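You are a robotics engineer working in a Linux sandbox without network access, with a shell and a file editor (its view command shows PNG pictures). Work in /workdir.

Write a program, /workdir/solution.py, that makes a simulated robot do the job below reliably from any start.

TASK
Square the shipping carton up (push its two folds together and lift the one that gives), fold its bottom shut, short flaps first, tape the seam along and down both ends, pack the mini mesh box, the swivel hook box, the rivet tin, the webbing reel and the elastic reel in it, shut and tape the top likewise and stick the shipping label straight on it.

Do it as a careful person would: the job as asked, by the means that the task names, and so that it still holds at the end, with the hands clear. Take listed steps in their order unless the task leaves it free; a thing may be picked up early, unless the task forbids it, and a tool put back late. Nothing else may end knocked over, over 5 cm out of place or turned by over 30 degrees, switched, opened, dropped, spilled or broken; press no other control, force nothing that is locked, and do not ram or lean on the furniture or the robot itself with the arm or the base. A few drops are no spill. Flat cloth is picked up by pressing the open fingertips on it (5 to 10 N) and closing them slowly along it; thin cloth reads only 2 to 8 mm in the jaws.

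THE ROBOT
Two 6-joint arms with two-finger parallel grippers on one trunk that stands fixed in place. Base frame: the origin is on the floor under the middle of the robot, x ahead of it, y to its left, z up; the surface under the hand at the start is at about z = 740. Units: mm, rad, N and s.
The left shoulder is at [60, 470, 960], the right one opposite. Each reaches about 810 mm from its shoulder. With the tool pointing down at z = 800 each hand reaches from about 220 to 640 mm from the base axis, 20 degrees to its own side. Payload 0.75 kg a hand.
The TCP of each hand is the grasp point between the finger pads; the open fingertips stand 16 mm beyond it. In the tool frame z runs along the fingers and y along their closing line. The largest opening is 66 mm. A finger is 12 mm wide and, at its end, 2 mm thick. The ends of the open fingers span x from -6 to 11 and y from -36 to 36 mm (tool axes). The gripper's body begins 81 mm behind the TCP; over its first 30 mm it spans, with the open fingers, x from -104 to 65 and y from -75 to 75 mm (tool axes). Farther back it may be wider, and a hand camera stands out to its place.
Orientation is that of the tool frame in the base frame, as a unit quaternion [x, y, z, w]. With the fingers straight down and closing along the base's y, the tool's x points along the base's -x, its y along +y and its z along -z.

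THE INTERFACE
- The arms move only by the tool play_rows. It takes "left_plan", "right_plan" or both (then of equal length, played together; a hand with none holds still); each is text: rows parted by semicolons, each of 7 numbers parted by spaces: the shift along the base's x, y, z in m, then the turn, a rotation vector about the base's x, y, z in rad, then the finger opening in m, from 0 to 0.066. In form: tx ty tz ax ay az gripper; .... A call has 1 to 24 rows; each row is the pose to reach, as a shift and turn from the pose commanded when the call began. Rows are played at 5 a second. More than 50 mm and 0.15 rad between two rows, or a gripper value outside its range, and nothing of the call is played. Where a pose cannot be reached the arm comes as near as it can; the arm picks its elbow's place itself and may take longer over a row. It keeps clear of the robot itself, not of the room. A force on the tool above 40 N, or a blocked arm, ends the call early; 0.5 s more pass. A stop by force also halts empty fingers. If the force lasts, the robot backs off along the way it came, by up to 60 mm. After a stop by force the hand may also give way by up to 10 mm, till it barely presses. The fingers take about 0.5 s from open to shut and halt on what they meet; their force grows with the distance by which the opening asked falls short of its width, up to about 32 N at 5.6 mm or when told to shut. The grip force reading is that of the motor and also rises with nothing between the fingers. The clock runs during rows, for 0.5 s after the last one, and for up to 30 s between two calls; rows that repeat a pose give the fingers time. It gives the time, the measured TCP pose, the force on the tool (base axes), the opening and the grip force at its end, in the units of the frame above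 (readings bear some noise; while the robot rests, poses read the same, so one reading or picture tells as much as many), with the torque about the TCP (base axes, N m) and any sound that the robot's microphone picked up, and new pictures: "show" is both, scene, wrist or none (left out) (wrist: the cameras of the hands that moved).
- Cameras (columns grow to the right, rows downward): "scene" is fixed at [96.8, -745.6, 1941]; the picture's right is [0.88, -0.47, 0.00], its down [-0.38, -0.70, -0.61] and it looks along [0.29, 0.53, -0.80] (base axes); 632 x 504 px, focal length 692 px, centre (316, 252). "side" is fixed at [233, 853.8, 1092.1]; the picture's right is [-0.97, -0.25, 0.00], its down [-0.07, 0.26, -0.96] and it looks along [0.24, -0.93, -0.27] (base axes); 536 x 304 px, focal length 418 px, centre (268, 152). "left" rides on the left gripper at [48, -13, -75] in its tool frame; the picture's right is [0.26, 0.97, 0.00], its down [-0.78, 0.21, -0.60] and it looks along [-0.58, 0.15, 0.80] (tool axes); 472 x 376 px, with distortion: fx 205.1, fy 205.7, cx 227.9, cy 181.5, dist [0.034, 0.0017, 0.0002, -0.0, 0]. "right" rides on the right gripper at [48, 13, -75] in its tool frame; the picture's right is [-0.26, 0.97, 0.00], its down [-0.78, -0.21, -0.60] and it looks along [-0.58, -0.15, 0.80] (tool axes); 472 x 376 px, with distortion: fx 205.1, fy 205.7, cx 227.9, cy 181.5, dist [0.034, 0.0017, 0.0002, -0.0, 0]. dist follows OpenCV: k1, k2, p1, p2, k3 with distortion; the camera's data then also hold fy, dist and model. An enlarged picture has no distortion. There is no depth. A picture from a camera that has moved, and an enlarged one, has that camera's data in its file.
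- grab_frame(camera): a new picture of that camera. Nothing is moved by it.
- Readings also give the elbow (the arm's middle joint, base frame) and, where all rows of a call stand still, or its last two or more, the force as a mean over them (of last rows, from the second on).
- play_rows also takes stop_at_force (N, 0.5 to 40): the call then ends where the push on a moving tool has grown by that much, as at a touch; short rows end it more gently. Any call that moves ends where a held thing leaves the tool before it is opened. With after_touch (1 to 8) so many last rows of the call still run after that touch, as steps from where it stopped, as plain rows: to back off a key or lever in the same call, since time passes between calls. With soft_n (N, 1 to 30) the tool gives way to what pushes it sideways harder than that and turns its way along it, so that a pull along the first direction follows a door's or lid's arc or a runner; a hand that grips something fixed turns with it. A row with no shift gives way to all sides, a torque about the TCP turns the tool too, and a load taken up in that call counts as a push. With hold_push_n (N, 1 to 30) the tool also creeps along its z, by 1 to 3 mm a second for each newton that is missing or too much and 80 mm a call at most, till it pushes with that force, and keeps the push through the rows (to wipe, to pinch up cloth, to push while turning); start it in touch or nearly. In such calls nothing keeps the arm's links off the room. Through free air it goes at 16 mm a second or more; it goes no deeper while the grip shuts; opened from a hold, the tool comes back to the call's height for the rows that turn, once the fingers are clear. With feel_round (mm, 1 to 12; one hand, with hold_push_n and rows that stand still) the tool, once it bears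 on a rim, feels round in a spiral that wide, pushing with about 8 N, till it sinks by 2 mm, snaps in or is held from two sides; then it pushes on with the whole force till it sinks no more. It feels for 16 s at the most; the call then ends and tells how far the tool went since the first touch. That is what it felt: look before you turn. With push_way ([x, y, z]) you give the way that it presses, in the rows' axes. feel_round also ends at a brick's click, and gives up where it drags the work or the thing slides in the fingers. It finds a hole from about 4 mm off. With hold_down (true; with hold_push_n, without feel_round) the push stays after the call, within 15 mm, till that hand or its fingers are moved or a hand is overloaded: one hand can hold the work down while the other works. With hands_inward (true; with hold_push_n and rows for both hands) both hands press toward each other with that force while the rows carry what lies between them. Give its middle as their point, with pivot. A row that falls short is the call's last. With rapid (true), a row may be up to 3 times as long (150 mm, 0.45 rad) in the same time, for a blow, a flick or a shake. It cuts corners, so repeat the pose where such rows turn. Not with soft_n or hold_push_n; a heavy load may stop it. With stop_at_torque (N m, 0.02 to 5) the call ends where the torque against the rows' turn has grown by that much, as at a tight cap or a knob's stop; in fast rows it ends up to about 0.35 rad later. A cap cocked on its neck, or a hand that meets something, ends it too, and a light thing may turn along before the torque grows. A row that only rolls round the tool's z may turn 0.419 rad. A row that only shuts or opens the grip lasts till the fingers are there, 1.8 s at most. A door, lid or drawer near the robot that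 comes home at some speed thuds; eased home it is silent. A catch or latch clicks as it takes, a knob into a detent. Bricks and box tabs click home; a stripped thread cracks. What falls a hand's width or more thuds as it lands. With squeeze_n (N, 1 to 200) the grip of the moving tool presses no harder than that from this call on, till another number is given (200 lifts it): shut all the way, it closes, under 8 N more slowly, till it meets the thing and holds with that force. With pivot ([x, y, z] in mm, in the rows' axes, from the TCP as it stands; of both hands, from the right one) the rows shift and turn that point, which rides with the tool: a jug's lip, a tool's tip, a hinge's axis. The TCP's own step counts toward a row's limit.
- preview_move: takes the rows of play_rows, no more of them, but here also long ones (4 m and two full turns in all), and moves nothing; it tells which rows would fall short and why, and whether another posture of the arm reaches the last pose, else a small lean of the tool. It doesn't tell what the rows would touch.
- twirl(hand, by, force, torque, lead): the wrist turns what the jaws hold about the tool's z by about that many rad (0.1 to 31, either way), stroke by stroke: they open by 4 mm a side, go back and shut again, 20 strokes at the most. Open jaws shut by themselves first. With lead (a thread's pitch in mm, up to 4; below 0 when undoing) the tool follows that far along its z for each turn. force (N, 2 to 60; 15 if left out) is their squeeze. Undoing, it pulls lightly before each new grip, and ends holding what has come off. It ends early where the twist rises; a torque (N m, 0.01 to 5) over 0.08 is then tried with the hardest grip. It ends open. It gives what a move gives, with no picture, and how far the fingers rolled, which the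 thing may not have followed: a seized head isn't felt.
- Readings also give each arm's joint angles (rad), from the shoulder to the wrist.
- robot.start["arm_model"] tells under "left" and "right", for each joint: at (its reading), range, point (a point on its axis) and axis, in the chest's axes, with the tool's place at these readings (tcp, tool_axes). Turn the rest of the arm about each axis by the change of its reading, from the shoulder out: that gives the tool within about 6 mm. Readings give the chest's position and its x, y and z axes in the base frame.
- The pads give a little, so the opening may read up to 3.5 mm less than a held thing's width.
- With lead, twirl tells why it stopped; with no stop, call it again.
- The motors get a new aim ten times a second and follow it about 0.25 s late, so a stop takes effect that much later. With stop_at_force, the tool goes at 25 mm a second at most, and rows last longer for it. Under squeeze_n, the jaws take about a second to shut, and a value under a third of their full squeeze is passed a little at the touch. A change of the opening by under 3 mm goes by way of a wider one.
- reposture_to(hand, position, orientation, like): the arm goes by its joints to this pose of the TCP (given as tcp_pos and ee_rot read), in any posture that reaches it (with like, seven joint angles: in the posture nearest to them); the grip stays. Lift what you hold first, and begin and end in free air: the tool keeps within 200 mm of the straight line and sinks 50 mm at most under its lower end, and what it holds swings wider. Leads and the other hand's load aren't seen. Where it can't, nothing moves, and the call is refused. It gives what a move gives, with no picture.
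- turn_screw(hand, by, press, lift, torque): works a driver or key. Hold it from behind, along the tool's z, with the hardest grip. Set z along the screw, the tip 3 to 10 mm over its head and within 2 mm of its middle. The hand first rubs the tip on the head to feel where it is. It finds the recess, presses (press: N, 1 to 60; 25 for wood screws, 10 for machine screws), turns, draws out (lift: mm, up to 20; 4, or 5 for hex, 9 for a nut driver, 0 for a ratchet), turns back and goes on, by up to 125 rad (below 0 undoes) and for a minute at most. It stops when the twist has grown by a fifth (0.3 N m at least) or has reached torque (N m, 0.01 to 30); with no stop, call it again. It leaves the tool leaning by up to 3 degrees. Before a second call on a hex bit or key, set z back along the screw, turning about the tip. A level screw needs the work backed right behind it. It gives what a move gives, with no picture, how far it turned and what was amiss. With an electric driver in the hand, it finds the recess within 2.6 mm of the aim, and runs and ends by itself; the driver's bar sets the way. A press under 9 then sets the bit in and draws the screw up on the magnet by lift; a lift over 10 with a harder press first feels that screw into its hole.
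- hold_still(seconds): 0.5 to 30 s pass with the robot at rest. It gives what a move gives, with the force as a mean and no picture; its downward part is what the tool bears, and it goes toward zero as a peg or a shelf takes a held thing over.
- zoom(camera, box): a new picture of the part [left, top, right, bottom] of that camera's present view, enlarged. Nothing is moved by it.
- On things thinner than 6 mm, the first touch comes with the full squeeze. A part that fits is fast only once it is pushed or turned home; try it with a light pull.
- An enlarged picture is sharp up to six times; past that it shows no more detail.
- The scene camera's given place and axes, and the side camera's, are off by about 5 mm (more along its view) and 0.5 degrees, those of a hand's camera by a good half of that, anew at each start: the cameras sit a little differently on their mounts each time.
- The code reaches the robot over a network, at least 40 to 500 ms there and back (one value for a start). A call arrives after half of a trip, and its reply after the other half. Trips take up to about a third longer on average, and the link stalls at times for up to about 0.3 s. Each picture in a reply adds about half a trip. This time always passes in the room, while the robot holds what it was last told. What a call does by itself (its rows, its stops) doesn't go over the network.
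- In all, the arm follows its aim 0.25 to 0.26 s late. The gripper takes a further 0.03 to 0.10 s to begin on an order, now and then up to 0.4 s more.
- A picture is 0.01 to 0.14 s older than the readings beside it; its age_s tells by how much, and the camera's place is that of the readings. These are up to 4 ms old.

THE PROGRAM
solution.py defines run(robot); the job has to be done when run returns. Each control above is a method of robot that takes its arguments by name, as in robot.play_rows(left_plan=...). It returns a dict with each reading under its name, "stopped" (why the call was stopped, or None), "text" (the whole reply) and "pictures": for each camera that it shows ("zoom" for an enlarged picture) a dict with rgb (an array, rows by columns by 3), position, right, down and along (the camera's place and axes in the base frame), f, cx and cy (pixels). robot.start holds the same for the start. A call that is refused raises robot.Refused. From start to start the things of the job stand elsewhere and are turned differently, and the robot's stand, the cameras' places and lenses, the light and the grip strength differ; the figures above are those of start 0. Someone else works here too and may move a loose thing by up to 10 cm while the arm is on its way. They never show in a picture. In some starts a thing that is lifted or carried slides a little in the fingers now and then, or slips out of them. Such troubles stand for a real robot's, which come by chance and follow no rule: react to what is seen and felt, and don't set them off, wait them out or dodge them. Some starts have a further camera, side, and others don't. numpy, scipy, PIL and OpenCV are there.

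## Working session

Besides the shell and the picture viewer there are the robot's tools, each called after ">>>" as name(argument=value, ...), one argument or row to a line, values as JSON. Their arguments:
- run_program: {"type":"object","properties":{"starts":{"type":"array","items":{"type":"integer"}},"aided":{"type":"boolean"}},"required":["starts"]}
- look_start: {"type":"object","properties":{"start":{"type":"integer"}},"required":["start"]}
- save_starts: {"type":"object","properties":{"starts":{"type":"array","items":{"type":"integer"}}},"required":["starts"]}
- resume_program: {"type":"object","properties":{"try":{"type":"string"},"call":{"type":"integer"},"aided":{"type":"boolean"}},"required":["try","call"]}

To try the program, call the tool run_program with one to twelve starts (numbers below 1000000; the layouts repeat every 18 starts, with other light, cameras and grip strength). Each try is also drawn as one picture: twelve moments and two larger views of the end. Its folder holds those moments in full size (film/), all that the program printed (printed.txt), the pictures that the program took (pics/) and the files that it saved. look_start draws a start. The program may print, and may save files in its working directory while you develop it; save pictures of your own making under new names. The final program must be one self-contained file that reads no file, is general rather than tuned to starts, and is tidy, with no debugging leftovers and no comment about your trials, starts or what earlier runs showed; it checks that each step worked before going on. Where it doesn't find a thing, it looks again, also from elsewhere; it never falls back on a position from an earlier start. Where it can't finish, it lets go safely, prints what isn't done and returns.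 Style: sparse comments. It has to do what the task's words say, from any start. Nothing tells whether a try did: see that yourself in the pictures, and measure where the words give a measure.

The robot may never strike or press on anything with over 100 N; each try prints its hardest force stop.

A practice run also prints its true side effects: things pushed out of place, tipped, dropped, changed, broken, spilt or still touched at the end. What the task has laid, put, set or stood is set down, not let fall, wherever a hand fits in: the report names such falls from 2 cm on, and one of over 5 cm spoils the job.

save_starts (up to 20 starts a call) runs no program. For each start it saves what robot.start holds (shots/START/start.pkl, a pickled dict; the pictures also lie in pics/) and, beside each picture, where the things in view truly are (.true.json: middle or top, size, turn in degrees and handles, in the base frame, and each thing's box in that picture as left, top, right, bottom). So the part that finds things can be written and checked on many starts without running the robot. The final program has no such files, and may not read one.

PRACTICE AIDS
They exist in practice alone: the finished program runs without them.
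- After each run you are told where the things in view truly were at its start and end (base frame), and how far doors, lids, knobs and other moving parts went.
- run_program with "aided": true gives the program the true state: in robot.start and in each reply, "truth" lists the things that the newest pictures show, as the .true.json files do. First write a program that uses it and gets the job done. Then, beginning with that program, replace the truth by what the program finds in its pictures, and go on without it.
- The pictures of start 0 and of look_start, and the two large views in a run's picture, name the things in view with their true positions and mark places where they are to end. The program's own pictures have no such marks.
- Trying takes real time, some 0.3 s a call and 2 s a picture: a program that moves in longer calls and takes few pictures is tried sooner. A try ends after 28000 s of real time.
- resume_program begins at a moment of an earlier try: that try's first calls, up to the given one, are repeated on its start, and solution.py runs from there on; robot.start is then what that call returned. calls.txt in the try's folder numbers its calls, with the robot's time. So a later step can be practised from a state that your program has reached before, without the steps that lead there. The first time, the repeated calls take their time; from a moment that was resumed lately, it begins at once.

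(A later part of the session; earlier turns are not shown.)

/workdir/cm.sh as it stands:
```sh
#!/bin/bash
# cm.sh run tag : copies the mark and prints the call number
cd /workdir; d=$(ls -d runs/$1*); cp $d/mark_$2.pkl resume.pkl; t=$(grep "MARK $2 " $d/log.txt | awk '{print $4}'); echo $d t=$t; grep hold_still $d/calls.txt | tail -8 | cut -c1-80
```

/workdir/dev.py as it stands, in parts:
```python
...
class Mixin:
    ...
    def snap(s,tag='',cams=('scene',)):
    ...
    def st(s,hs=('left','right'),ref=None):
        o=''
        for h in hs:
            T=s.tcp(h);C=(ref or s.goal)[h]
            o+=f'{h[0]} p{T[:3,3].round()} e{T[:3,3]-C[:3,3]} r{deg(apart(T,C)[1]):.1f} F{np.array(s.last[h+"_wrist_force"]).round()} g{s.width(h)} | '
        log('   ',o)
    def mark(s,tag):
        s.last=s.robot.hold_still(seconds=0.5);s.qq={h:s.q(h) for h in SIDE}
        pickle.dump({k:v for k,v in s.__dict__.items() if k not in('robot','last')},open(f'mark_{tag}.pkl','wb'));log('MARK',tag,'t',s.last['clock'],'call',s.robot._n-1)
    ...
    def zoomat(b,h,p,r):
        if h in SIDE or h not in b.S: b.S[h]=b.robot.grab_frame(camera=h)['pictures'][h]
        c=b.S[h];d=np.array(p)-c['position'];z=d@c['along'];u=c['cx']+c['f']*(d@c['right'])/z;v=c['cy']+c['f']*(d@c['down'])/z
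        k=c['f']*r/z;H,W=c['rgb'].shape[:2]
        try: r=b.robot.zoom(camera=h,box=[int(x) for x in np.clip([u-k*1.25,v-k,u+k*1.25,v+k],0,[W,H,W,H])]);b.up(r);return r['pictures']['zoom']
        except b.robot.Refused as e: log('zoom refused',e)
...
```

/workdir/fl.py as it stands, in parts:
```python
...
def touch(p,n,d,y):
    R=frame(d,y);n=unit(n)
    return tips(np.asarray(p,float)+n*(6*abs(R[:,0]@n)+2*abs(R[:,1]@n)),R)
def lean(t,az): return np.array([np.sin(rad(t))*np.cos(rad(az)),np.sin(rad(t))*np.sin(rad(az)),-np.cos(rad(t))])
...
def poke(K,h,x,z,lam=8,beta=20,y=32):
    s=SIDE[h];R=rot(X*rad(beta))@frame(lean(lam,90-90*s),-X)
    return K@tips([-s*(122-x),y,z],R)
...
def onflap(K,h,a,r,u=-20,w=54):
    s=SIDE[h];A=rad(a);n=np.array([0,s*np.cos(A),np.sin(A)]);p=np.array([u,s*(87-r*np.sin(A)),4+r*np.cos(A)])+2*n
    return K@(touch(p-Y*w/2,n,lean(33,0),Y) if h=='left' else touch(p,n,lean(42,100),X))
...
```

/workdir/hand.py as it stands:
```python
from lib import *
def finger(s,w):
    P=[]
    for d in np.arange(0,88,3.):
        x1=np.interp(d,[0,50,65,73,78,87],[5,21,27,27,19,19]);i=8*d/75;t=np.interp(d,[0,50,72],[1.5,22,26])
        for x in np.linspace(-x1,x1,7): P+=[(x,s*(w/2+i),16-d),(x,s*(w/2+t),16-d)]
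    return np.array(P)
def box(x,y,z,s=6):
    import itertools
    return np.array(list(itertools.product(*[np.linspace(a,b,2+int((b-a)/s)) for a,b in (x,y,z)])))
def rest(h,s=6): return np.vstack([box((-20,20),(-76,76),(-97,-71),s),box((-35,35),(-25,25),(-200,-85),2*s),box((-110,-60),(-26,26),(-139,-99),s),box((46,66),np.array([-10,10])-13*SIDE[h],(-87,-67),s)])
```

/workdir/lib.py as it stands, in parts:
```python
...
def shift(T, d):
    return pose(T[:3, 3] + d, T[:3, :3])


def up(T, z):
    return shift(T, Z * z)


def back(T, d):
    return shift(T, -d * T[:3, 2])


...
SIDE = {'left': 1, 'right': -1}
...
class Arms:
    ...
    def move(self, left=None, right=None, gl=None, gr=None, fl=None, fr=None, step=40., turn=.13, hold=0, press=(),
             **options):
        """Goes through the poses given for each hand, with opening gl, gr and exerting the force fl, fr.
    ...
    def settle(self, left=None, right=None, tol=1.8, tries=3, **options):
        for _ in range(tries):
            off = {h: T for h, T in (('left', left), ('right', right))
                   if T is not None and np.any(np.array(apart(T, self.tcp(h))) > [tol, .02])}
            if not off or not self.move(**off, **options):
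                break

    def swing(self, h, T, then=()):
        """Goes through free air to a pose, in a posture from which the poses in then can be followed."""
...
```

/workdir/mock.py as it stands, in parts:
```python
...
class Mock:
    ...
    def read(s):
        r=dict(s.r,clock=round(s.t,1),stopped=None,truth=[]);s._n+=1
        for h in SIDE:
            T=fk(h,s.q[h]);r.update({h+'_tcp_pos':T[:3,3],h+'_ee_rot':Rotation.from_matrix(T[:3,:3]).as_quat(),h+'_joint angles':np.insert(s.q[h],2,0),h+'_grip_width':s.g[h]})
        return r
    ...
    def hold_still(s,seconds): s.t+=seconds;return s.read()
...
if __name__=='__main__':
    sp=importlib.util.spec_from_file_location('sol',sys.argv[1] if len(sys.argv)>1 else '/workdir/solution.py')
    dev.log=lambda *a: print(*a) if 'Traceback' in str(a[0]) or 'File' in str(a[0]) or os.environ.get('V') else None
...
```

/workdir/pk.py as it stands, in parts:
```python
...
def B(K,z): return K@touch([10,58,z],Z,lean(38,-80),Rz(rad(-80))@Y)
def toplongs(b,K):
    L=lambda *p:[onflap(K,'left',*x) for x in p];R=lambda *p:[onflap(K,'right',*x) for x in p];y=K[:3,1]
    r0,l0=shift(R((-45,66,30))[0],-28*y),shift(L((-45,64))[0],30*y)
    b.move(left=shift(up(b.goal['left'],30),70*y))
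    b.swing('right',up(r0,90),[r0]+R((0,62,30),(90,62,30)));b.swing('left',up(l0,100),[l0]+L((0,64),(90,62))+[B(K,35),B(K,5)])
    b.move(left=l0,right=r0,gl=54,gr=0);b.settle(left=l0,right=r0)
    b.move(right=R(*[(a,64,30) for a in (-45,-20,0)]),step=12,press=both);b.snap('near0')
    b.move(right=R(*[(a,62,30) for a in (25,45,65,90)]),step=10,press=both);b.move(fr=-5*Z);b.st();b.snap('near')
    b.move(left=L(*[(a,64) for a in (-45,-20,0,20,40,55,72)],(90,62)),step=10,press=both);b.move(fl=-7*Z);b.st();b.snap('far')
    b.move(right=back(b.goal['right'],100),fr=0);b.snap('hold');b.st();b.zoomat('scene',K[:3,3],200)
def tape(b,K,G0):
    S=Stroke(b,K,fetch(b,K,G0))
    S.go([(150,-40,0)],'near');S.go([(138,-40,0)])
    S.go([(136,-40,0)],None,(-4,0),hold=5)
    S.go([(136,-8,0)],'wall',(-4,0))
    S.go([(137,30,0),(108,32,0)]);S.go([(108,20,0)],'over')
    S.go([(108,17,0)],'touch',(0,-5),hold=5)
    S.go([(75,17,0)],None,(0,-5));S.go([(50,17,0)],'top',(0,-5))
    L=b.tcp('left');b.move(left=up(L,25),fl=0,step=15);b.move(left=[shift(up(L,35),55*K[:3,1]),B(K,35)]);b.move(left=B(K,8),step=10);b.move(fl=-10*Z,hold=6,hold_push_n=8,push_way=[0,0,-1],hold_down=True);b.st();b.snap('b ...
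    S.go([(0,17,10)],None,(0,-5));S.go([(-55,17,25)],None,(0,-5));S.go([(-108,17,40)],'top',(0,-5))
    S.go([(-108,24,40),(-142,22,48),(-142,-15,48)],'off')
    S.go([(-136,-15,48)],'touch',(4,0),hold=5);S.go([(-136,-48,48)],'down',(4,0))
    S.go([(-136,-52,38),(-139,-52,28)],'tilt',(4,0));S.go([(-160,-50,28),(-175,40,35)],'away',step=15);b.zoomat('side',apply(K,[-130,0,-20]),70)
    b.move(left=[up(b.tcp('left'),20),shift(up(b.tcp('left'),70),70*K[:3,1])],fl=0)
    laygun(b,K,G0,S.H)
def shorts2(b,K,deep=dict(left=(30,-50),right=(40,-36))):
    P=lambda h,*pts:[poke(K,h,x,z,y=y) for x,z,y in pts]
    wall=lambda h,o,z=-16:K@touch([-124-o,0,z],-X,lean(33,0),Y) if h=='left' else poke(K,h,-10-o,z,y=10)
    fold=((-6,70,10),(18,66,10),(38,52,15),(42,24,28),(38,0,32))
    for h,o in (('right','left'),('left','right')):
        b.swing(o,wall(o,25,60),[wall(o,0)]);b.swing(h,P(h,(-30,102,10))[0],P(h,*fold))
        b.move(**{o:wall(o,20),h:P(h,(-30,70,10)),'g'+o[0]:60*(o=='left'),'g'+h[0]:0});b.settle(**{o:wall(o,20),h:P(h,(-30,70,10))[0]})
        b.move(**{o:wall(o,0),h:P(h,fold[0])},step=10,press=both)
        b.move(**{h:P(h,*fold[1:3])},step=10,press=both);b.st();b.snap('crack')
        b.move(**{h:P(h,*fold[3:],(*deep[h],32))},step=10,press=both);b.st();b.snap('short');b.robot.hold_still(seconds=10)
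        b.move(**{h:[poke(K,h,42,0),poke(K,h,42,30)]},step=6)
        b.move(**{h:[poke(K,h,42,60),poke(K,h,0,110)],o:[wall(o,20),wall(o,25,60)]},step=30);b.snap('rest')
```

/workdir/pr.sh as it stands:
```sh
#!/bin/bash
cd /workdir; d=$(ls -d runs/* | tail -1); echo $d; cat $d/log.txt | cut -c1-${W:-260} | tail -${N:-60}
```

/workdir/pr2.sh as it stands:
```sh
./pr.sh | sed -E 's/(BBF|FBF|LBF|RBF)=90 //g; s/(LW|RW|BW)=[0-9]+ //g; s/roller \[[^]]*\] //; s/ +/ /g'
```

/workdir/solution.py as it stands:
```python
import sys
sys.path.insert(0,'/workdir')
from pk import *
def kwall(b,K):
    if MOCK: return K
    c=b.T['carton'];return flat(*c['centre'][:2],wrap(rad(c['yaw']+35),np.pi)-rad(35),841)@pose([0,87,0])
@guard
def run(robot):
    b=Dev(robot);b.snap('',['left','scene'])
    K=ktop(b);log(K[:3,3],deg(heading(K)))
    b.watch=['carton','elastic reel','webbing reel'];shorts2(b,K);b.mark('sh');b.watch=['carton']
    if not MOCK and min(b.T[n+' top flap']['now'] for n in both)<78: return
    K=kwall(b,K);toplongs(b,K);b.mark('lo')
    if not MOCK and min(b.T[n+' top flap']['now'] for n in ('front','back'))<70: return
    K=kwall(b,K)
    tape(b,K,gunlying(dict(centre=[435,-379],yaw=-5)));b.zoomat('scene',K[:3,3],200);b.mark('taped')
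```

>>> resume_program(
  try="066_start13",
  call=433,
  aided=true,
)

```text
start 13: the program ran to its end; ended at 574 s after 33 calls; force stops 0; side effects: none; picture: runs/067_start13/film.png
truly, at the start (base frame, mm): shipping carton middle [465.0, 38.0, 742.0], turned -100.0 degrees; mini mesh box middle [406.0, 343.0, 762.0], turned 97.0 degrees; shipping carton inside top [421.0, 46.0, 828.0], turned -100.0 degrees; swivel hook box middle [496.0, 309.0, 757.0], turned 97.0 degrees; rivet tin middle [484.0, 410.0, 756.0], turned 97.0 degrees; webbing reel middle [583.0, 314.0, 759.0], turned 97.0 degrees; elastic reel middle [571.0, 413.0, 765.0], turned 97.0 degrees; shipping label middle [672.0, -316.0, 815.0], turned -122.0 degrees; picking tray middle [496.0, 354.0, 746.0], turned 97.0 degrees; shipping carton back bottom flap middle [342.0, -112.0, 752.0], turned to 0.0 degrees (shut 90.0, open 0.0); shipping carton front bottom flap middle [373.0, 55.0, 742.0], turned to 0.0 degrees (shut 90.0, open 0.0); shipping carton back wall middle [435.0, -129.0, 752.0], turned to 178.0 degrees (shut 90.0, open 0.0); shipping carton left bottom flap middle [383.0, 89.0, 749.0], turned to 0.0 degrees (shut 90.0, open 0.0); shipping carton left wall middle [471.0, 73.0, 749.0], turned to 2.0 degrees (shut 90.0, open 0.0); shipping carton left top flap middle [560.0, 57.0, 749.0], turned to 0.0 degrees (shut 90.0, open 0.0); shipping carton back top flap middle [527.0, -146.0, 752.0], turned to 0.0 degrees (shut 90.0, open 0.0)
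truly, at the end (base frame, mm): shipping carton middle [428.0, -94.0, 792.0], turned 165.0 degrees; mini mesh box middle [457.0, -15.0, 763.0], turned 74.0 degrees; shipping carton inside top [451.0, -10.0, 748.0], turned 165.0 degrees; swivel hook box middle [377.0, -10.0, 760.0], turned 85.0 degrees; rivet tin middle [535.0, -48.0, 759.0], turned 78.0 degrees; webbing reel middle [440.0, -45.0, 796.0], turned 75.0 degrees; elastic reel middle [465.0, 12.0, 802.0], turned 74.0 degrees; shipping label middle [672.0, -316.0, 815.0], turned -122.0 degrees; shipping carton left top flap middle [526.0, -31.0, 851.0], turned to 74.6 degrees (shut 90.0, open 0.0); shipping carton front top flap middle [420.0, -122.0, 875.0], turned to -42.8 degrees (shut 90.0, open 0.0); shipping carton right top flap middle [289.0, 32.0, 837.0], turned to -92.6 degrees (shut 90.0, open 0.0); shipping carton left wall middle [566.0, -41.0, 792.0], turned to 88.4 degrees (shut 90.0, open 0.0); shipping carton left bottom flap middle [524.0, -31.0, 745.0], turned to 89.7 degrees (shut 90.0, open 0.0); shipping carton front bottom flap middle [439.0, -52.0, 742.0], turned to 90.0 degrees (shut 90.0, open 0.0); shipping carton right wall middle [331.0, 23.0, 792.0], turned to 88.4 degrees (shut 90.0, open 0.0); shipping carton back top flap middle [476.0, 102.0, 876.0], turned to -40.1 degrees (shut 90.0, open 0.0)
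truly, parts that move: shipping carton back bottom flap turns from 90 (shut) to 0 (open) degrees: 0 at the start, 0 to 90 on the way, 90 at the end; shipping carton front bottom flap turns from 90 (shut) to 0 (open) degrees: 0 at the start, 0 to 90 on the way, 90 at the end; shipping carton back wall turns from 90 (shut) to 0 (open) degrees: 178 at the start, 91.6 to 178 on the way, 91.6 at the end; shipping carton left bottom flap turns from 90 (shut) to 0 (open) degrees: 0 at the start, 0 to 89.7 on the way, 89.7 at the end; shipping carton left wall turns from 90 (shut) to 0 (open) degrees: 2 at the start, 2 to 88.4 on the way, 88.4 at the end; shipping carton left top flap turns from 90 (shut) to 0 (open) degrees: 0 at the start, 0 to 135.1 on the way, 74.6 at the end; shipping carton back top flap turns from 90 (shut) to 0 (open) degrees: 0 at the start, -40.3 to 0 on the way, -40.1 at the end; shipping carton right top flap turns from 90 (shut) to 0 (open) degrees: -0.1 at the start, -152.3 to -0.1 on the way, -92.6 at the end
```

```bash
cd /workdir && ./pr2.sh
```

```text
runs/067_start13
resumed
[] t=512.0 BTF=-40 carton[328 -78 792]y149.0t90 elastic reel[394 14 803]y58.0t4 FTF=-43 mini mesh box[378 -10 763]y59.0t4 rivet tin[446 -60 759]y64.0t0 swivel hook box[302 16 760]y69.0t0 webbing reel[354 -34 796]y59.0t4 
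[373. -3. 841.] -30.999999999999993
 l p[252. 70. 835.] e[-2.9 2.4 -3.4] r0.6 F[-4. 7. 2.] g60.0 | r p[456. -42. 911.] e[ 4.6 -2.7 2.9] r0.9 F[ 2. -1. 5.] g0.0 | 
[crack] t=524.9 BTF=-40 carton[381 -77 792]y163.0t90 elastic reel[422 27 802]y73.0t4 FTF=-42 LTF=52 RTF=-122 webbing reel[395 -29 796]y74.0t4 
 l p[253. 70. 835.] e[-2.1 1.9 -3. ] r0.7 F[-4. 5. 4.] g60.0 | r p[452. -19. 823.] e[-7.1 4.5 3.2] r0.5 F[2. 2. 5.] g0.0 | 
[short] t=527.7 carton[385 -75 792]y164.0t90 elastic reel[424 30 802]y74.0t4 LTF=118 RTF=-122 webbing reel[398 -27 796]y75.0t4 
[rest] t=543.0 BTF=-40 carton[392 -74 792]y165.0t90 elastic reel[429 32 802]y75.0t4 FTF=-42 LTF=70 RTF=-74 webbing reel[404 -26 796]y76.0t4 
 l p[304. 52. 906.] e[ 0.3 2. -1.4] r0.2 F[-4. 6. -0.] g0.1 | r p[495. -76. 843.] e[ 4.4 -7.7 2.9] r0.7 F[8. 6. 1.] g0.0 | 
[crack] t=553.6 carton[418 -87 792]y165.0t90 elastic reel[455 19 803]y75.0t4 FTF=-46 LTF=111 RTF=-73 webbing reel[430 -39 796]y76.0t4 
 l p[302. 69. 807.] e[-4.3 0.7 0.8] r0.5 F[-2. -1. 4.] g0.1 | r p[494. -75. 843.] e[ 3.3 -6.9 3.1] r0.7 F[7. 5. 0.] g0.0 | 
[short] t=556.8 carton[418 -87 792]y165.0t90 elastic reel[455 19 802]y75.0t4 FTF=-46 LTF=110 RTF=-152 webbing reel[430 -39 796]y76.0t4 
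[rest] t=572.4 BTF=-40 carton[428 -94 792]y165.0t90 elastic reel[465 12 802]y74.0t4 FTF=-43 LTF=75 RTF=-93 webbing reel[440 -45 796]y75.0t4 
MARK sh t 573.5 call 33
```

```bash
cd /workdir && python3 - <<'E'
s=open('pk.py').read()
s=s.replace("b.swing(o,wall(o,25,60),[wall(o,0)])","b.swing(o,wall(o,25,115 if o=='left' else 60),[wall(o,0)])").replace("wall(o,25,60)]},step=30)","wall(o,25,110 if o=='left' else 60)]},step=30)")
open('pk.py','w').write(s)
E
python3 mock.py
```

```text
  ! pk.py 86 {'rease': 15}
  ! pk.py 87 {'rease': 14}
  ! pk.py 88 {'rease': 14}
  ! pk.py 88 {'rease': 14}
  ! pk.py 89 {'hands': 16, 'rease': 14}
  ! pk.py 89 {'hands': 17, 'rease': 14}
  ! pk.py 90 {'rease': 21}
  reposture right [-0.6  0.1  0.1 -0.5  0.5 -5.4]
t 233 calls 108
```

>>> resume_program(
  try="066_start13",
  call=433,
  aided=true,
)

```text
start 13: the program ran to its end; ended at 571 s after 31 calls; force stops 2, the hardest at 41 N; side effects: order carton right top is still touched; picture: runs/068_start13/film.png
truly, at the start (base frame, mm): shipping carton middle [465.0, 38.0, 742.0], turned -100.0 degrees; mini mesh box middle [406.0, 343.0, 762.0], turned 97.0 degrees; shipping carton inside top [421.0, 46.0, 828.0], turned -100.0 degrees; swivel hook box middle [496.0, 309.0, 757.0], turned 97.0 degrees; rivet tin middle [484.0, 410.0, 756.0], turned 97.0 degrees; webbing reel middle [583.0, 314.0, 759.0], turned 97.0 degrees; elastic reel middle [571.0, 413.0, 765.0], turned 97.0 degrees; shipping label middle [672.0, -316.0, 815.0], turned -122.0 degrees; picking tray middle [496.0, 354.0, 746.0], turned 97.0 degrees; shipping carton back bottom flap middle [342.0, -112.0, 752.0], turned to 0.0 degrees (shut 90.0, open 0.0); shipping carton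 front bottom flap middle [373.0, 55.0, 742.0], turned to 0.0 degrees (shut 90.0, open 0.0); shipping carton back wall middle [435.0, -129.0, 752.0], turned to 178.0 degrees (shut 90.0, open 0.0); shipping carton left bottom flap middle [383.0, 89.0, 749.0], turned to 0.0 degrees (shut 90.0, open 0.0); shipping carton left wall middle [471.0, 73.0, 749.0], turned to 2.0 degrees (shut 90.0, open 0.0); shipping carton left top flap middle [560.0, 57.0, 749.0], turned to 0.0 degrees (shut 90.0, open 0.0); shipping carton back top flap middle [527.0, -146.0, 752.0], turned to 0.0 degrees (shut 90.0, open 0.0)
truly, at the end (base frame, mm): shipping carton middle [335.0, -55.0, 806.0], turned 148.0 degrees; mini mesh box middle [380.0, 14.0, 775.0], turned 58.0 degrees; shipping carton inside top [376.0, 21.0, 762.0], turned 148.0 degrees; swivel hook box middle [305.0, 43.0, 783.0], turned 69.0 degrees; rivet tin middle [447.0, -32.0, 763.0], turned 62.0 degrees; webbing reel middle [361.0, -12.0, 808.0], turned 59.0 degrees; elastic reel middle [397.0, 36.0, 813.0], turned 58.0 degrees; shipping label middle [672.0, -316.0, 815.0], turned -122.0 degrees; shipping carton left top flap middle [482.0, -45.0, 881.0], turned to 13.3 degrees (shut 90.0, open 0.0); shipping carton right top flap middle [280.0, 82.0, 910.0], turned to -9.5 degrees (shut 90.0, open 0.0); shipping carton left wall middle [481.0, -45.0, 792.0], turned to 88.4 degrees (shut 90.0, open 0.0); shipping carton right wall middle [276.0, 84.0, 821.0], turned to 88.4 degrees (shut 90.0, open 0.0); shipping carton left bottom flap middle [440.0, -20.0, 750.0], turned to 89.7 degrees (shut 90.0, open 0.0); shipping carton front top flap middle [328.0, -85.0, 889.0], turned to -42.0 degrees (shut 90.0, open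 0.0); shipping carton back top flap middle [446.0, 113.0, 889.0], turned to -39.7 degrees (shut 90.0, open 0.0); shipping carton right bottom flap middle [308.0, 65.0, 769.0], turned to 89.7 degrees (shut 90.0, open 0.0)
truly, parts that move: shipping carton back bottom flap turns from 90 (shut) to 0 (open) degrees: 0 at the start, 0 to 90 on the way, 90 at the end; shipping carton front bottom flap turns from 90 (shut) to 0 (open) degrees: 0 at the start, 0 to 90 on the way, 90 at the end; shipping carton back wall turns from 90 (shut) to 0 (open) degrees: 178 at the start, 91.6 to 178 on the way, 91.6 at the end; shipping carton left bottom flap turns from 90 (shut) to 0 (open) degrees: 0 at the start, 0 to 89.8 on the way, 89.7 at the end; shipping carton left wall turns from 90 (shut) to 0 (open) degrees: 2 at the start, 2 to 88.4 on the way, 88.4 at the end; shipping carton left top flap turns from 90 (shut) to 0 (open) degrees: 0 at the start, 0 to 29.7 on the way, 13.3 at the end; shipping carton back top flap turns from 90 (shut) to 0 (open) degrees: 0 at the start, -40.3 to 0 on the way, -39.7 at the end; shipping carton right top flap turns from 90 (shut) to 0 (open) degrees: -0.1 at the start, -9.5 to 36.9 on the way, -9.5 at the end
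```

```bash
cd /workdir && ./pr2.sh
```

```text
runs/068_start13
resumed
[] t=512.0 BTF=-40 carton[328 -78 792]y149.0t90 elastic reel[394 14 803]y58.0t4 FTF=-43 mini mesh box[378 -10 763]y59.0t4 rivet tin[446 -60 759]y64.0t0 swivel hook box[302 16 760]y69.0t0 webbing reel[354 -34 796]y59.0t4 
[373. -3. 841.] -30.999999999999993
 l p[255. 71. 838.] e[ 0.2 2.7 -0.4] r0.3 F[-2. 5. 2.] g59.5 | r p[461. -51. 909.] e[ 9. -11.4 1.5] r1.4 F[ 3. -1. 5.] g0.0 | 
[crack] t=525.1 BTF=-40 carton[322 -73 792]y149.0t90 elastic reel[387 19 802]y59.0t4 FTF=-43 LTF=20 webbing reel[347 -29 796]y60.0t4 
 l p[254. 69. 838.] e[-1.1 1.2 -0.6] r0.3 F[-1. 2. 0.] g59.5 | r p[487. -38. 857.] e[ 28.3 -14.6 37. ] r5.6 F[ 6. -4. 26.] g0.0 | 
[short] t=527.9 BTF=-40 carton[325 -69 792]y151.0t90 elastic reel[388 25 802]y60.0t4 LTF=25 webbing reel[349 -25 796]y61.0t4 
[rest] t=543.6 BTF=-40 carton[308 -55 792]y151.0t90 elastic reel[360 42 802]y61.0t4 FTF=-42 LTF=12 webbing reel[328 -8 796]y62.0t4 
 l p[291. 46. 919.] e[-12.9 -3.6 11.1] r1.7 F[-8. 9. 16.] g12.1 | r p[503. -78. 843.] e[ 12.5 -10.3 3.3] r1.2 F[11. 5. -1.] g0.0 | 
[crack] t=553.3 BTF=-40 carton[329 -78 792]y149.0t90 elastic reel[389 14 800]y59.0t0 FTF=-42 LTF=30 RTF=21 webbing reel[354 -35 794]y60.0t0 
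STOP 555.1 stopped in row 6 (left hand): the force on the tool passed its limit at 41 N (the readings are from after the stop); the
 l p[304. 40. 912.] e[0. 0. 0.] r0.0 F[-2. 1. 5.] g18.0 | r p[506. -81. 843.] e[0. 0. 0.] r0.0 F[ 0. -1. 1.] g0.0 | 
[short] t=555.1 BTF=-40 carton[329 -78 792]y149.0t90 elastic reel[389 14 800]y59.0t0 FTF=-42 LTF=27 RTF=34 webbing reel[354 -35 794]y60.0t0 
STOP 568.3 stopped in row 10 (left hand): the force on the tool passed its limit at 40 N (the readings are from after the stop); th
[rest] t=569.6 BTF=-40 carton[335 -55 806]y148.0t90 elastic reel[398 36 813]y58.0t7 FTF=-42 LTF=13 RTF=-8 webbing reel[361 -12 808]y59.0t7 
MARK sh t 570.8 call 31
```

```bash
cd /workdir && python3 - <<'E'
s=open('pk.py').read()
s=s[:s.index('def shorts2')]+'''def shorts2(b,K,deep=dict(left=(30,-50),right=(34,-46))):
    P=lambda h,*pts:[poke(K,h,x,z,y=y) for x,z,y in pts]
    wall=lambda h,o,z=-16:K@touch([-124-o,0,z],-X,lean(33,0),Y) if h=='left' else poke(K,h,-10-o,z,y=10)
    fold=((-6,60,8),(20,55,8),(44,46,12),(46,22,26),(38,0,32))
    for h,o in (('right','left'),('left','right')):
        u=SIDE[h]*K[:3,0];f='f'+h[0]
        b.swing(o,wall(o,25,115 if o=='left' else 60),[wall(o,0)]);b.swing(h,P(h,(-30,108,10))[0],P(h,*fold))
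        b.move(**{'g'+o[0]:60*(o=='left'),'g'+h[0]:0},hold=2)
        b.move(**{o:wall(o,20),h:P(h,(-30,60,8))});b.settle(**{o:wall(o,20),h:P(h,(-30,60,8))[0]})
        b.move(**{o:wall(o,0),h:P(h,fold[0])},step=10,press=both)
        b.move(**{h:P(h,*fold[1:3]),f:[5*u,6*u],'f'+o[0]:-4*u},step=8,press=both);b.st();b.snap('crack')
        b.move(**{h:P(h,*fold[3:],(*deep[h],32)),f:0,'f'+o[0]:0},step=10,press=both);b.st();b.snap('short');b.robot.hold_still(seconds=10)
        b.move(**{h:[poke(K,h,42,0),poke(K,h,42,30)]},step=6)
        b.move(**{h:[poke(K,h,42,60),poke(K,h,0,110)],o:[wall(o,20),wall(o,25,110 if o=='left' else 60)]},step=30);b.snap('rest')
'''
open('pk.py','w').write(s)
E
python3 mock.py | grep -v 'pk.py [89]'
```

```text
  reposture right [-0.6  0.1  0.1 -0.5  0.5 -5.4]
t 237 calls 110
```

>>> resume_program(
  try="066_start13",
  call=433,
  aided=true,
)

```text
start 13: the program ran to its end; ended at 603 s after 51 calls; force stops 0; side effects: order carton right top is still touched; picture: runs/069_start13/film.png
truly, at the start (base frame, mm): shipping carton middle [465.0, 38.0, 742.0], turned -100.0 degrees; mini mesh box middle [406.0, 343.0, 762.0], turned 97.0 degrees; shipping carton inside top [421.0, 46.0, 828.0], turned -100.0 degrees; swivel hook box middle [496.0, 309.0, 757.0], turned 97.0 degrees; rivet tin middle [484.0, 410.0, 756.0], turned 97.0 degrees; webbing reel middle [583.0, 314.0, 759.0], turned 97.0 degrees; elastic reel middle [571.0, 413.0, 765.0], turned 97.0 degrees; shipping label middle [672.0, -316.0, 815.0], turned -122.0 degrees; picking tray middle [496.0, 354.0, 746.0], turned 97.0 degrees; shipping carton back bottom flap middle [342.0, -112.0, 752.0], turned to 0.0 degrees (shut 90.0,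 open 0.0); shipping carton front bottom flap middle [373.0, 55.0, 742.0], turned to 0.0 degrees (shut 90.0, open 0.0); shipping carton back wall middle [435.0, -129.0, 752.0], turned to 178.0 degrees (shut 90.0, open 0.0); shipping carton left bottom flap middle [383.0, 89.0, 749.0], turned to 0.0 degrees (shut 90.0, open 0.0); shipping carton left wall middle [471.0, 73.0, 749.0], turned to 2.0 degrees (shut 90.0, open 0.0); shipping carton left top flap middle [560.0, 57.0, 749.0], turned to 0.0 degrees (shut 90.0, open 0.0); shipping carton back top flap middle [527.0, -146.0, 752.0], turned to 0.0 degrees (shut 90.0, open 0.0)
truly, at the end (base frame, mm): shipping carton middle [380.0, -21.0, 792.0], turned 170.0 degrees; mini mesh box middle [402.0, 61.0, 763.0], turned 79.0 degrees; shipping carton inside top [395.0, 65.0, 748.0], turned 170.0 degrees; swivel hook box middle [323.0, 58.0, 760.0], turned 89.0 degrees; rivet tin middle [485.0, 39.0, 759.0], turned 84.0 degrees; webbing reel middle [386.0, 29.0, 796.0], turned 79.0 degrees; elastic reel middle [407.0, 88.0, 802.0], turned 78.0 degrees; shipping label middle [672.0, -316.0, 815.0], turned -122.0 degrees; shipping carton right top flap middle [317.0, 79.0, 836.0], turned to 94.7 degrees (shut 90.0, open 0.0); shipping carton front top flap middle [376.0, -40.0, 881.0], turned to -27.3 degrees (shut 90.0, open 0.0); shipping carton right wall middle [275.0, 86.0, 792.0], turned to 89.6 degrees (shut 90.0, open 0.0); shipping carton right bottom flap middle [317.0, 79.0, 746.0], turned to 89.7 degrees (shut 90.0, open 0.0); shipping carton front bottom flap middle [387.0, 22.0, 742.0], turned to 90.0 degrees (shut 90.0, open 0.0); shipping carton back top flap middle [408.0, 142.0, 886.0], turned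 to 11.4 degrees (shut 90.0, open 0.0); shipping carton left top flap middle [472.0, 51.0, 842.0], turned to 85.7 degrees (shut 90.0, open 0.0); shipping carton back bottom flap middle [402.0, 108.0, 742.0], turned to 89.9 degrees (shut 90.0, open 0.0)
truly, parts that move: shipping carton back bottom flap turns from 90 (shut) to 0 (open) degrees: 0 at the start, 0 to 90 on the way, 89.9 at the end; shipping carton front bottom flap turns from 90 (shut) to 0 (open) degrees: 0 at the start, 0 to 90 on the way, 90 at the end; shipping carton back wall turns from 90 (shut) to 0 (open) degrees: 178 at the start, 91.6 to 178 on the way, 91.6 at the end; shipping carton left bottom flap turns from 90 (shut) to 0 (open) degrees: 0 at the start, 0 to 89.7 on the way, 89.7 at the end; shipping carton left wall turns from 90 (shut) to 0 (open) degrees: 2 at the start, 2 to 88.4 on the way, 88.4 at the end; shipping carton left top flap turns from 90 (shut) to 0 (open) degrees: 0 at the start, 0 to 141.4 on the way, 85.7 at the end; shipping carton back top flap turns from 90 (shut) to 0 (open) degrees: 0 at the start, -40.3 to 11.5 on the way, 11.4 at the end; shipping carton right top flap turns from 90 (shut) to 0 (open) degrees: -0.1 at the start, -0.1 to 139.3 on the way, 94.7 at the end
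```

```bash
cd /workdir && ./pr2.sh
```

```text
runs/069_start13
resumed
[] t=512.0 BTF=-40 carton[328 -78 792]y149.0t90 elastic reel[394 14 803]y58.0t4 FTF=-43 mini mesh box[378 -10 763]y59.0t4 rivet tin[446 -60 759]y64.0t0 swivel hook box[302 16 760]y69.0t0 webbing reel[354 -34 796]y59.0t4 
[373. -3. 841.] -30.999999999999993
 l p[256. 67. 841.] e[ 0.6 -1. 2.9] r0.4 F[-5. 5. 2.] g59.5 | r p[436. -33. 911.] e[-9.6 6.1 9.5] r1.1 F[10. 5. 2.] g0.0 | 
[crack] t=526.8 BTF=-40 carton[325 -73 792]y150.0t90 elastic reel[389 19 803]y59.0t4 FTF=-43 LTF=44 webbing reel[350 -30 796]y60.0t4 
 l p[256. 66. 841.] e[ 1.3 -1.5 2.3] r0.5 F[-1. 3. 3.] g59.5 | r p[455. -21. 817.] e[-8.7 5.9 7.1] r0.6 F[-2. 2. 6.] g0.0 | 
[short] t=529.7 carton[330 -73 792]y151.0t90 elastic reel[393 20 802]y60.0t4 LTF=141 webbing reel[354 -29 796]y61.0t4 
[rest] t=545.4 BTF=-40 carton[333 -76 792]y150.0t90 elastic reel[397 17 802]y59.0t4 FTF=-43 LTF=86 webbing reel[358 -32 796]y60.0t4 
 l p[305. 42. 902.] e[-2.9 -2.4 0.2] r1.2 F[-9. 9. 0.] g0.2 | r p[491. -65. 844.] e[0.5 2.9 4.4] r0.7 F[ 8. 1. -3.] g0.0 | 
[crack] t=556.6 BTF=-40 carton[333 -76 792]y150.0t90 elastic reel[398 17 802]y59.0t4 FTF=-43 LTF=86 RTF=45 webbing reel[358 -32 796]y60.0t4 
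 l p[310. 66. 816.] e[ 4.2 -2.8 10.5] r1.9 F[ 3. -5. 12.] g0.2 | r p[491. -65. 845.] e[0.5 3.1 4.9] r0.8 F[ 9. 8. -2.] g0.0 | 
[short] t=559.6 carton[328 -67 792]y148.0t90 elastic reel[394 24 802]y58.0t4 LTF=86 RTF=139 webbing reel[354 -23 796]y58.0t4 
[rest] t=575.2 BTF=-40 carton[322 -62 792]y148.0t90 elastic reel[389 29 802]y57.0t4 FTF=-42 LTF=86 RTF=84 webbing reel[348 -18 796]y58.0t4 
MARK sh t 576.3 call 34
[near0] t=589.9 BTF=-40 carton[344 -48 793]y153.0t90 FTF=-24 LTF=86 RTF=84 
 l p[420. 150. 898.] e[ 2.2 4.3 -2.1] r0.4 F[1. 0. 2.] g53.6 | r p[375. -44. 848.] e[ -1. -8.5 -14.7] r1.6 F[-4. -5. 2.] g0.0 | 
[near] t=594.0 BTF=-18 carton[384 -22 792]y161.0t90 FTF=-24 LTF=85 RTF=84 
 l p[340. 32. 854.] e[-2.3 6.9 -9.8] r1.5 F[ 1. -0. 2.] g53.2 | r p[374. -43. 846.] e[ -2.6 -7.8 -17.5] r2.1 F[-3. -4. 2.] g0.0 | 
[far] t=600.4 BTF=12 carton[380 -21 793]y170.0t90 FTF=-22 LTF=86 RTF=94 
[hold] t=601.6 BTF=11 carton[380 -21 792]y170.0t90 FTF=-27 LTF=86 RTF=94 
 l p[340. 33. 853.] e[ -2.5 7.3 -10.3] r1.5 F[ 1. -1. 2.] g53.2 | r p[355. -99. 935.] e[0. 0. 0.] r0.0 F[ 4. 5. -1.] g0.0 | 
MARK lo t 602.9 call 51
```

```bash
cd /workdir && python3 - <<'E'
s=open('pk.py').read()
a=s.index('def toplongs');e=s.index('def tape(')
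s=s[:a]+'''def toplongs(b,K):
    L=lambda *p:[onflap(K,'left',*x) for x in p];R=lambda *p:[onflap(K,'right',*x) for x in p];y=K[:3,1]
    r0,l0=shift(R((-45,66,30))[0],-28*y),shift(L((-45,66,30,0))[0],30*y)
    b.move(left=shift(up(b.goal['left'],30),70*y))
    b.swing('right',up(r0,90),[r0]+R((0,62,30),(90,62,30)));b.swing('left',up(l0,100),[l0]+L((0,64),(90,62))+[B(K,35),B(K,5)])
    b.move(left=l0,right=r0,gl=0,gr=0);b.settle(left=l0,right=r0)
    for A in ((-45,-20,0),(25,45,65)):
        b.move(right=R(*[(a,62,30) for a in A]),left=L(*[(a,62,30,0) for a in A]),step=10,press=both);b.st();b.snap(A[-1])
    b.move(right=R((90,62,30)),step=10,press=both);b.move(fr=-5*Z);b.st();b.snap('near')
    b.move(left=L((40,62,30,0),(15,62,30,0),(-5,64,30,0)),step=15,press=both);b.snap('let')
    b.move(left=L((-5,100,10,0),(-5,105)),gl=0);b.move(gl=54,hold=2);b.move(left=L((-5,64)),step=15,press=both);b.snap('fork')
    b.move(left=L(*[(a,64) for a in (20,40,55,72)],(90,62)),step=10,press=both);b.move(fl=-7*Z);b.st();b.snap('far')
    b.move(right=back(b.goal['right'],100),fr=0);b.snap('hold');b.st();b.zoomat('scene',K[:3,3],200)
'''+s[e:]
open('pk.py','w').write(s)
s=open('solution.py').read()
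s=s.replace("    b.watch=['carton','elastic reel','webbing reel'];shorts2(b,K);b.mark('sh');b.watch=['carton']\n","    b.watch=['carton']\n")
open('solution.py','w').write(s)
E
./cm.sh 069 sh | tail -3; python3 mock.py
```

```text
463 570.2 s hold_still
467 576.3 s hold_still
484 602.9 s hold_still
  reposture right [ 0.2 -1.   1.3  0.2 -0.7  3.1]
  ! pk.py 86 {'rease': 16}
  ! pk.py 86 {'rease': 15}
  ! pk.py 88 {'rease': 14}
  ! pk.py 88 {'rease': 21}
  ! pk.py 89 {'rease': 14}
  ! pk.py 89 {'rease': 14}
  ! pk.py 90 {'rease': 14}
  ! pk.py 91 {'rease': 14}
  ! pk.py 91 {'rease': 14}
  ! pk.py 91 {'rease': 14}
  ! pk.py 92 {'hands': 17, 'rease': 14}
  ! pk.py 92 {'hands': 17, 'rease': 14}
  ! pk.py 93 {'rease': 21}
  reposture right [-0.6  0.1  0.1 -0.5  0.5 -5.4]
t 181 calls 92
```

>>> resume_program(
  try="069_start13",
  call=467,
  aided=true,
)

```text
start 13: the program ran to its end; ended at 700 s after 95 calls; force stops 1, the hardest at 40 N; side effects: none; picture: runs/070_start13/film.png
truly, at the start (base frame, mm): shipping carton middle [465.0, 38.0, 742.0], turned -100.0 degrees; mini mesh box middle [406.0, 343.0, 762.0], turned 97.0 degrees; shipping carton inside top [421.0, 46.0, 828.0], turned -100.0 degrees; swivel hook box middle [496.0, 309.0, 757.0], turned 97.0 degrees; rivet tin middle [484.0, 410.0, 756.0], turned 97.0 degrees; webbing reel middle [583.0, 314.0, 759.0], turned 97.0 degrees; elastic reel middle [571.0, 413.0, 765.0], turned 97.0 degrees; shipping label middle [672.0, -316.0, 815.0], turned -122.0 degrees; picking tray middle [496.0, 354.0, 746.0], turned 97.0 degrees; shipping carton back bottom flap middle [342.0, -112.0, 752.0], turned to 0.0 degrees (shut 90.0, open 0.0); shipping carton front bottom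 flap middle [373.0, 55.0, 742.0], turned to 0.0 degrees (shut 90.0, open 0.0); shipping carton back wall middle [435.0, -129.0, 752.0], turned to 178.0 degrees (shut 90.0, open 0.0); shipping carton left bottom flap middle [383.0, 89.0, 749.0], turned to 0.0 degrees (shut 90.0, open 0.0); shipping carton left wall middle [471.0, 73.0, 749.0], turned to 2.0 degrees (shut 90.0, open 0.0); shipping carton left top flap middle [560.0, 57.0, 749.0], turned to 0.0 degrees (shut 90.0, open 0.0); shipping carton back top flap middle [527.0, -146.0, 752.0], turned to 0.0 degrees (shut 90.0, open 0.0)
truly, at the end (base frame, mm): shipping carton middle [587.0, -159.0, 792.0], turned -152.0 degrees; mini mesh box middle [553.0, -82.0, 763.0], turned 116.0 degrees; webbing reel middle [560.0, -115.0, 796.0], turned 117.0 degrees; elastic reel middle [540.0, -56.0, 802.0], turned 116.0 degrees; shipping label middle [672.0, -316.0, 815.0], turned -122.0 degrees; blue tape gun middle [431.0, -381.0, 769.0], turned -4.0 degrees; shipping carton back wall middle [504.0, -6.0, 792.0], turned to 90.6 degrees (shut 90.0, open 0.0); shipping carton back top flap middle [524.0, -44.0, 843.0], turned to 90.2 degrees (shut 90.0, open 0.0); shipping carton left top flap middle [615.0, -46.0, 839.0], turned to 89.9 degrees (shut 90.0, open 0.0); shipping carton right top flap middle [476.0, -119.0, 839.0], turned to 89.9 degrees (shut 90.0, open 0.0); shipping carton right wall middle [438.0, -140.0, 792.0], turned to 89.4 degrees (shut 90.0, open 0.0); shipping carton back bottom flap middle [524.0, -44.0, 742.0], turned to 90.0 degrees (shut 90.0, open 0.0); shipping carton front top flap middle [567.0, -121.0, 843.0], turned to 90.2 degrees (shut 90.0, open 0.0); shipping carton left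 wall middle [653.0, -25.0, 792.0], turned to 89.4 degrees (shut 90.0, open 0.0); picking tray middle [496.0, 354.0, 746.0], turned 97.0 degrees; shipping carton left bottom flap middle [615.0, -46.0, 745.0], turned to 89.7 degrees (shut 90.0, open 0.0)
truly, parts that move: shipping carton back bottom flap turns from 90 (shut) to 0 (open) degrees: 0 at the start, 0 to 90 on the way, 90 at the end; shipping carton front bottom flap turns from 90 (shut) to 0 (open) degrees: 0 at the start, 0 to 90 on the way, 90 at the end; shipping carton back wall turns from 90 (shut) to 0 (open) degrees: 178 at the start, 90.5 to 178 on the way, 90.6 at the end; shipping carton left bottom flap turns from 90 (shut) to 0 (open) degrees: 0 at the start, 0 to 89.7 on the way, 89.7 at the end; shipping carton left wall turns from 90 (shut) to 0 (open) degrees: 2 at the start, 2 to 89.5 on the way, 89.4 at the end; shipping carton left top flap turns from 90 (shut) to 0 (open) degrees: 0 at the start, 0 to 141.4 on the way, 89.9 at the end; shipping carton back top flap turns from 90 (shut) to 0 (open) degrees: 0 at the start, -40.3 to 90.3 on the way, 90.2 at the end; shipping carton right top flap turns from 90 (shut) to 0 (open) degrees: -0.1 at the start, -0.1 to 139.3 on the way, 89.9 at the end
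```

```bash
cd /workdir && ./pr2.sh
```

```text
runs/070_start13
[rolled] t=627.6 BTF=90 carton[325 -62 792]y149.0t90 FTF=87 LTF=90 RTF=90 
 inK [-451.5 297.1 -165.2] H [-207.9 34.1 -0.4] alpha 39 pry 6 []
 r p[ 519. -426. 946.] e[0. 0. 0.] r0.0 F[-9. 1. -1.] g22.0 | 
[air] t=636.0 BTF=90 carton[325 -62 792]y149.0t90 FTF=87 LTF=90 RTF=90 
 inK [-173.7 13.1 -128.8] H [-212.2 39.2 1. ] alpha 37 pry -0 []
 r p[ 544. -95. 1008.] e[0. 0. 0.] r0.0 F[ 0. 1. -8.] g21.5 | 
[near] t=637.2 BTF=90 carton[325 -62 792]y149.0t90 FTF=87 LTF=90 RTF=90 
 inK [-151.5 0.8 -123.4] H [-213.1 39.5 1.2] alpha 37 pry 2 []
 r p[ 532. -86. 1014.] e[0. 0. 0.] r0.0 F[10. 6. -5.] g21.5 | 
[wall] t=642.0 BTF=90 carton[325 -62 792]y149.0t90 FTF=87 LTF=90 RTF=90 
 inK [-135.7 -7.4 -83.8] H [-212.2 39.4 -0.3] alpha 39 pry -1 []
 r p[ 508. -72. 1054.] e[0. 0. 0.] r0.0 F[ 5. 1. -6.] g21.7 | 
 tilt -2.0 steer -1.5
[over] t=645.7 BTF=90 carton[325 -62 792]y149.0t90 FTF=87 LTF=90 RTF=90 
 inK [-106.4 -0.8 -62.5] H [-213.5 38.5 0.2] alpha 38 pry -1 []
 r p[ 496. -64. 1074.] e[0. 0. 0.] r0.0 F[ 6. 5. -2.] g21.6 | 
[touch] t=647.7 BTF=90 carton[325 -62 792]y149.0t90 FTF=90 LTF=90 RTF=90 
 inK [-105.6 3.1 -67.3] H [-212.7 37.6 -0.2] alpha 38 pry 2 []
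 r p[ 494. -64. 1068.] e[0. 0. 0.] r0.0 F[6. 6. 4.] g21.8 | 
 tilt -0.0 steer 2.2
[top] t=650.7 BTF=90 carton[325 -62 792]y149.0t90 FTF=90 LTF=90 RTF=90 
 inK [-54. -3.5 -67.8] H [-212.8 37.6 -0.5] alpha 39 pry 1 []
 r p[ 445. -34. 1069.] e[0. 0. 0.] r0.0 F[7. 6. 4.] g21.8 | 
 tilt -1.0 steer -0.7
 l p[409. 67. 860.] e[0. 0. 0.] r0.0 F[ 2. -2. 8.] g53.6 | r p[ 444. -34. 1069.] e[-0.8 -0.3 0. ] r0.1 F[5. 4. 2.] g21.8 | 
[beside] t=658.8 BTF=90 carton[324 -62 792]y149.0t90 FTF=90 LTF=90 RTF=90 
[top] t=668.6 BTF=90 carton[324 -62 792]y149.0t90 FTF=90 LTF=90 RTF=90 
 inK [109.2 -13.6 -67. ] H [-202. 33.1 -0.1] alpha 42 pry -2 []
 r p[ 184. 125. 1032.] e[0. 0. 0.] r0.0 F[ 1. -9. 1.] g21.8 | 
 tilt -5.0 steer -1.4
[off] t=672.3 BTF=90 carton[324 -62 792]y149.0t90 FTF=90 LTF=90 RTF=90 
 inK [148.1 1. -98.8] H [-202.5 32.3 -1.1] alpha 42 pry -3 []
 r p[133. 152. 988.] e[0. 0. 0.] r0.0 F[-0. 2. -2.] g21.8 | 
[touch] t=674.3 BTF=90 carton[324 -62 792]y149.0t90 FTF=90 LTF=90 RTF=90 
 inK [ 136.4 -0.5 -104.7] H [-201.9 31.4 -0.9] alpha 42 pry 0 []
 r p[151. 146. 986.] e[0. 0. 0.] r0.0 F[-6. 16. -5.] g22.2 | 
 tilt -0.0 steer -0.2
[down] t=676.0 BTF=90 carton[324 -62 792]y149.0t90 FTF=90 LTF=90 RTF=90 
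 inK [ 134.3 -3.7 -128.8] H [-201.9 31.8 -0.6] alpha 43 pry 2 []
 r p[148. 146. 959.] e[0. 0. 0.] r0.0 F[-5. 3. -1.] g22.7 | 
 tilt -0.0 steer 1.5
[tilt] t=678.4 BTF=90 carton[325 -62 792]y149.0t90 FTF=90 LTF=90 RTF=90 
 inK [ 143.5 0.4 -135.3] H [-204. 33.1 -0.1] alpha 42 pry 2 []
 r p[185. 122. 983.] e[0. 0. 0.] r0.0 F[-6. 12. -2.] g22.7 | 
 tilt 0.0 steer 0.2
[away] t=680.7 BTF=90 carton[325 -62 792]y149.0t90 FTF=90 LTF=90 RTF=90 
 inK [173. -1.1 -52.9] H [-204.7 31.3 -2.4] alpha 42 pry 2 []
 r p[ 148. 151. 1059.] e[0. 0. 0.] r0.0 F[ 2. -14. -7.] g22.7 | 
STOP 684.3 stopped in row 4 (right hand): the force on the tool passed its limit at 40 N (the readings are from after the stop); th
[above] t=689.5 BTF=90 carton[ 587 -159 792]y-152.0t90 FTF=90 LTF=90 RTF=90 
 inK [ 117.8 338.1 -142.5] H [-209.3 34.5 -3.4] alpha 42 pry 3 []
 r p[ 440. -399. 916.] e[0. 0. 0.] r0.0 F[10. 1. -6.] g21.8 | 
[foot] t=690.8 BTF=90 carton[ 587 -159 792]y-152.0t90 FTF=90 LTF=90 RTF=90 
 inK [ 118.8 338.4 -154.2] H [-208.7 34.8 -3.3] alpha 41 pry 4 []
 r p[ 439. -400. 903.] e[-1.1 -1.2 0.5] r0.3 F[ 2. -1. -1.] g21.8 | 
[flat] t=696.2 BTF=90 carton[ 587 -159 792]y-152.0t90 FTF=90 LTF=90 RTF=90 
 inK [ 148.7 328.2 -154. ] H [-201.9 32.6 3.6] alpha 0 pry 1 []
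 r p[ 369. -394. 773.] e[-1. -1.6 6.2] r0.7 F[ 2. -2. 5.] g22.8 | 
[laid] t=698.8 BTF=90 blue tape gun[ 431 -381 769]y-4.0t0 carton[ 587 -159 792]y-152.0t90 FTF=90 LTF=90 RTF=90 
MARK taped t 700.1 call 95
```

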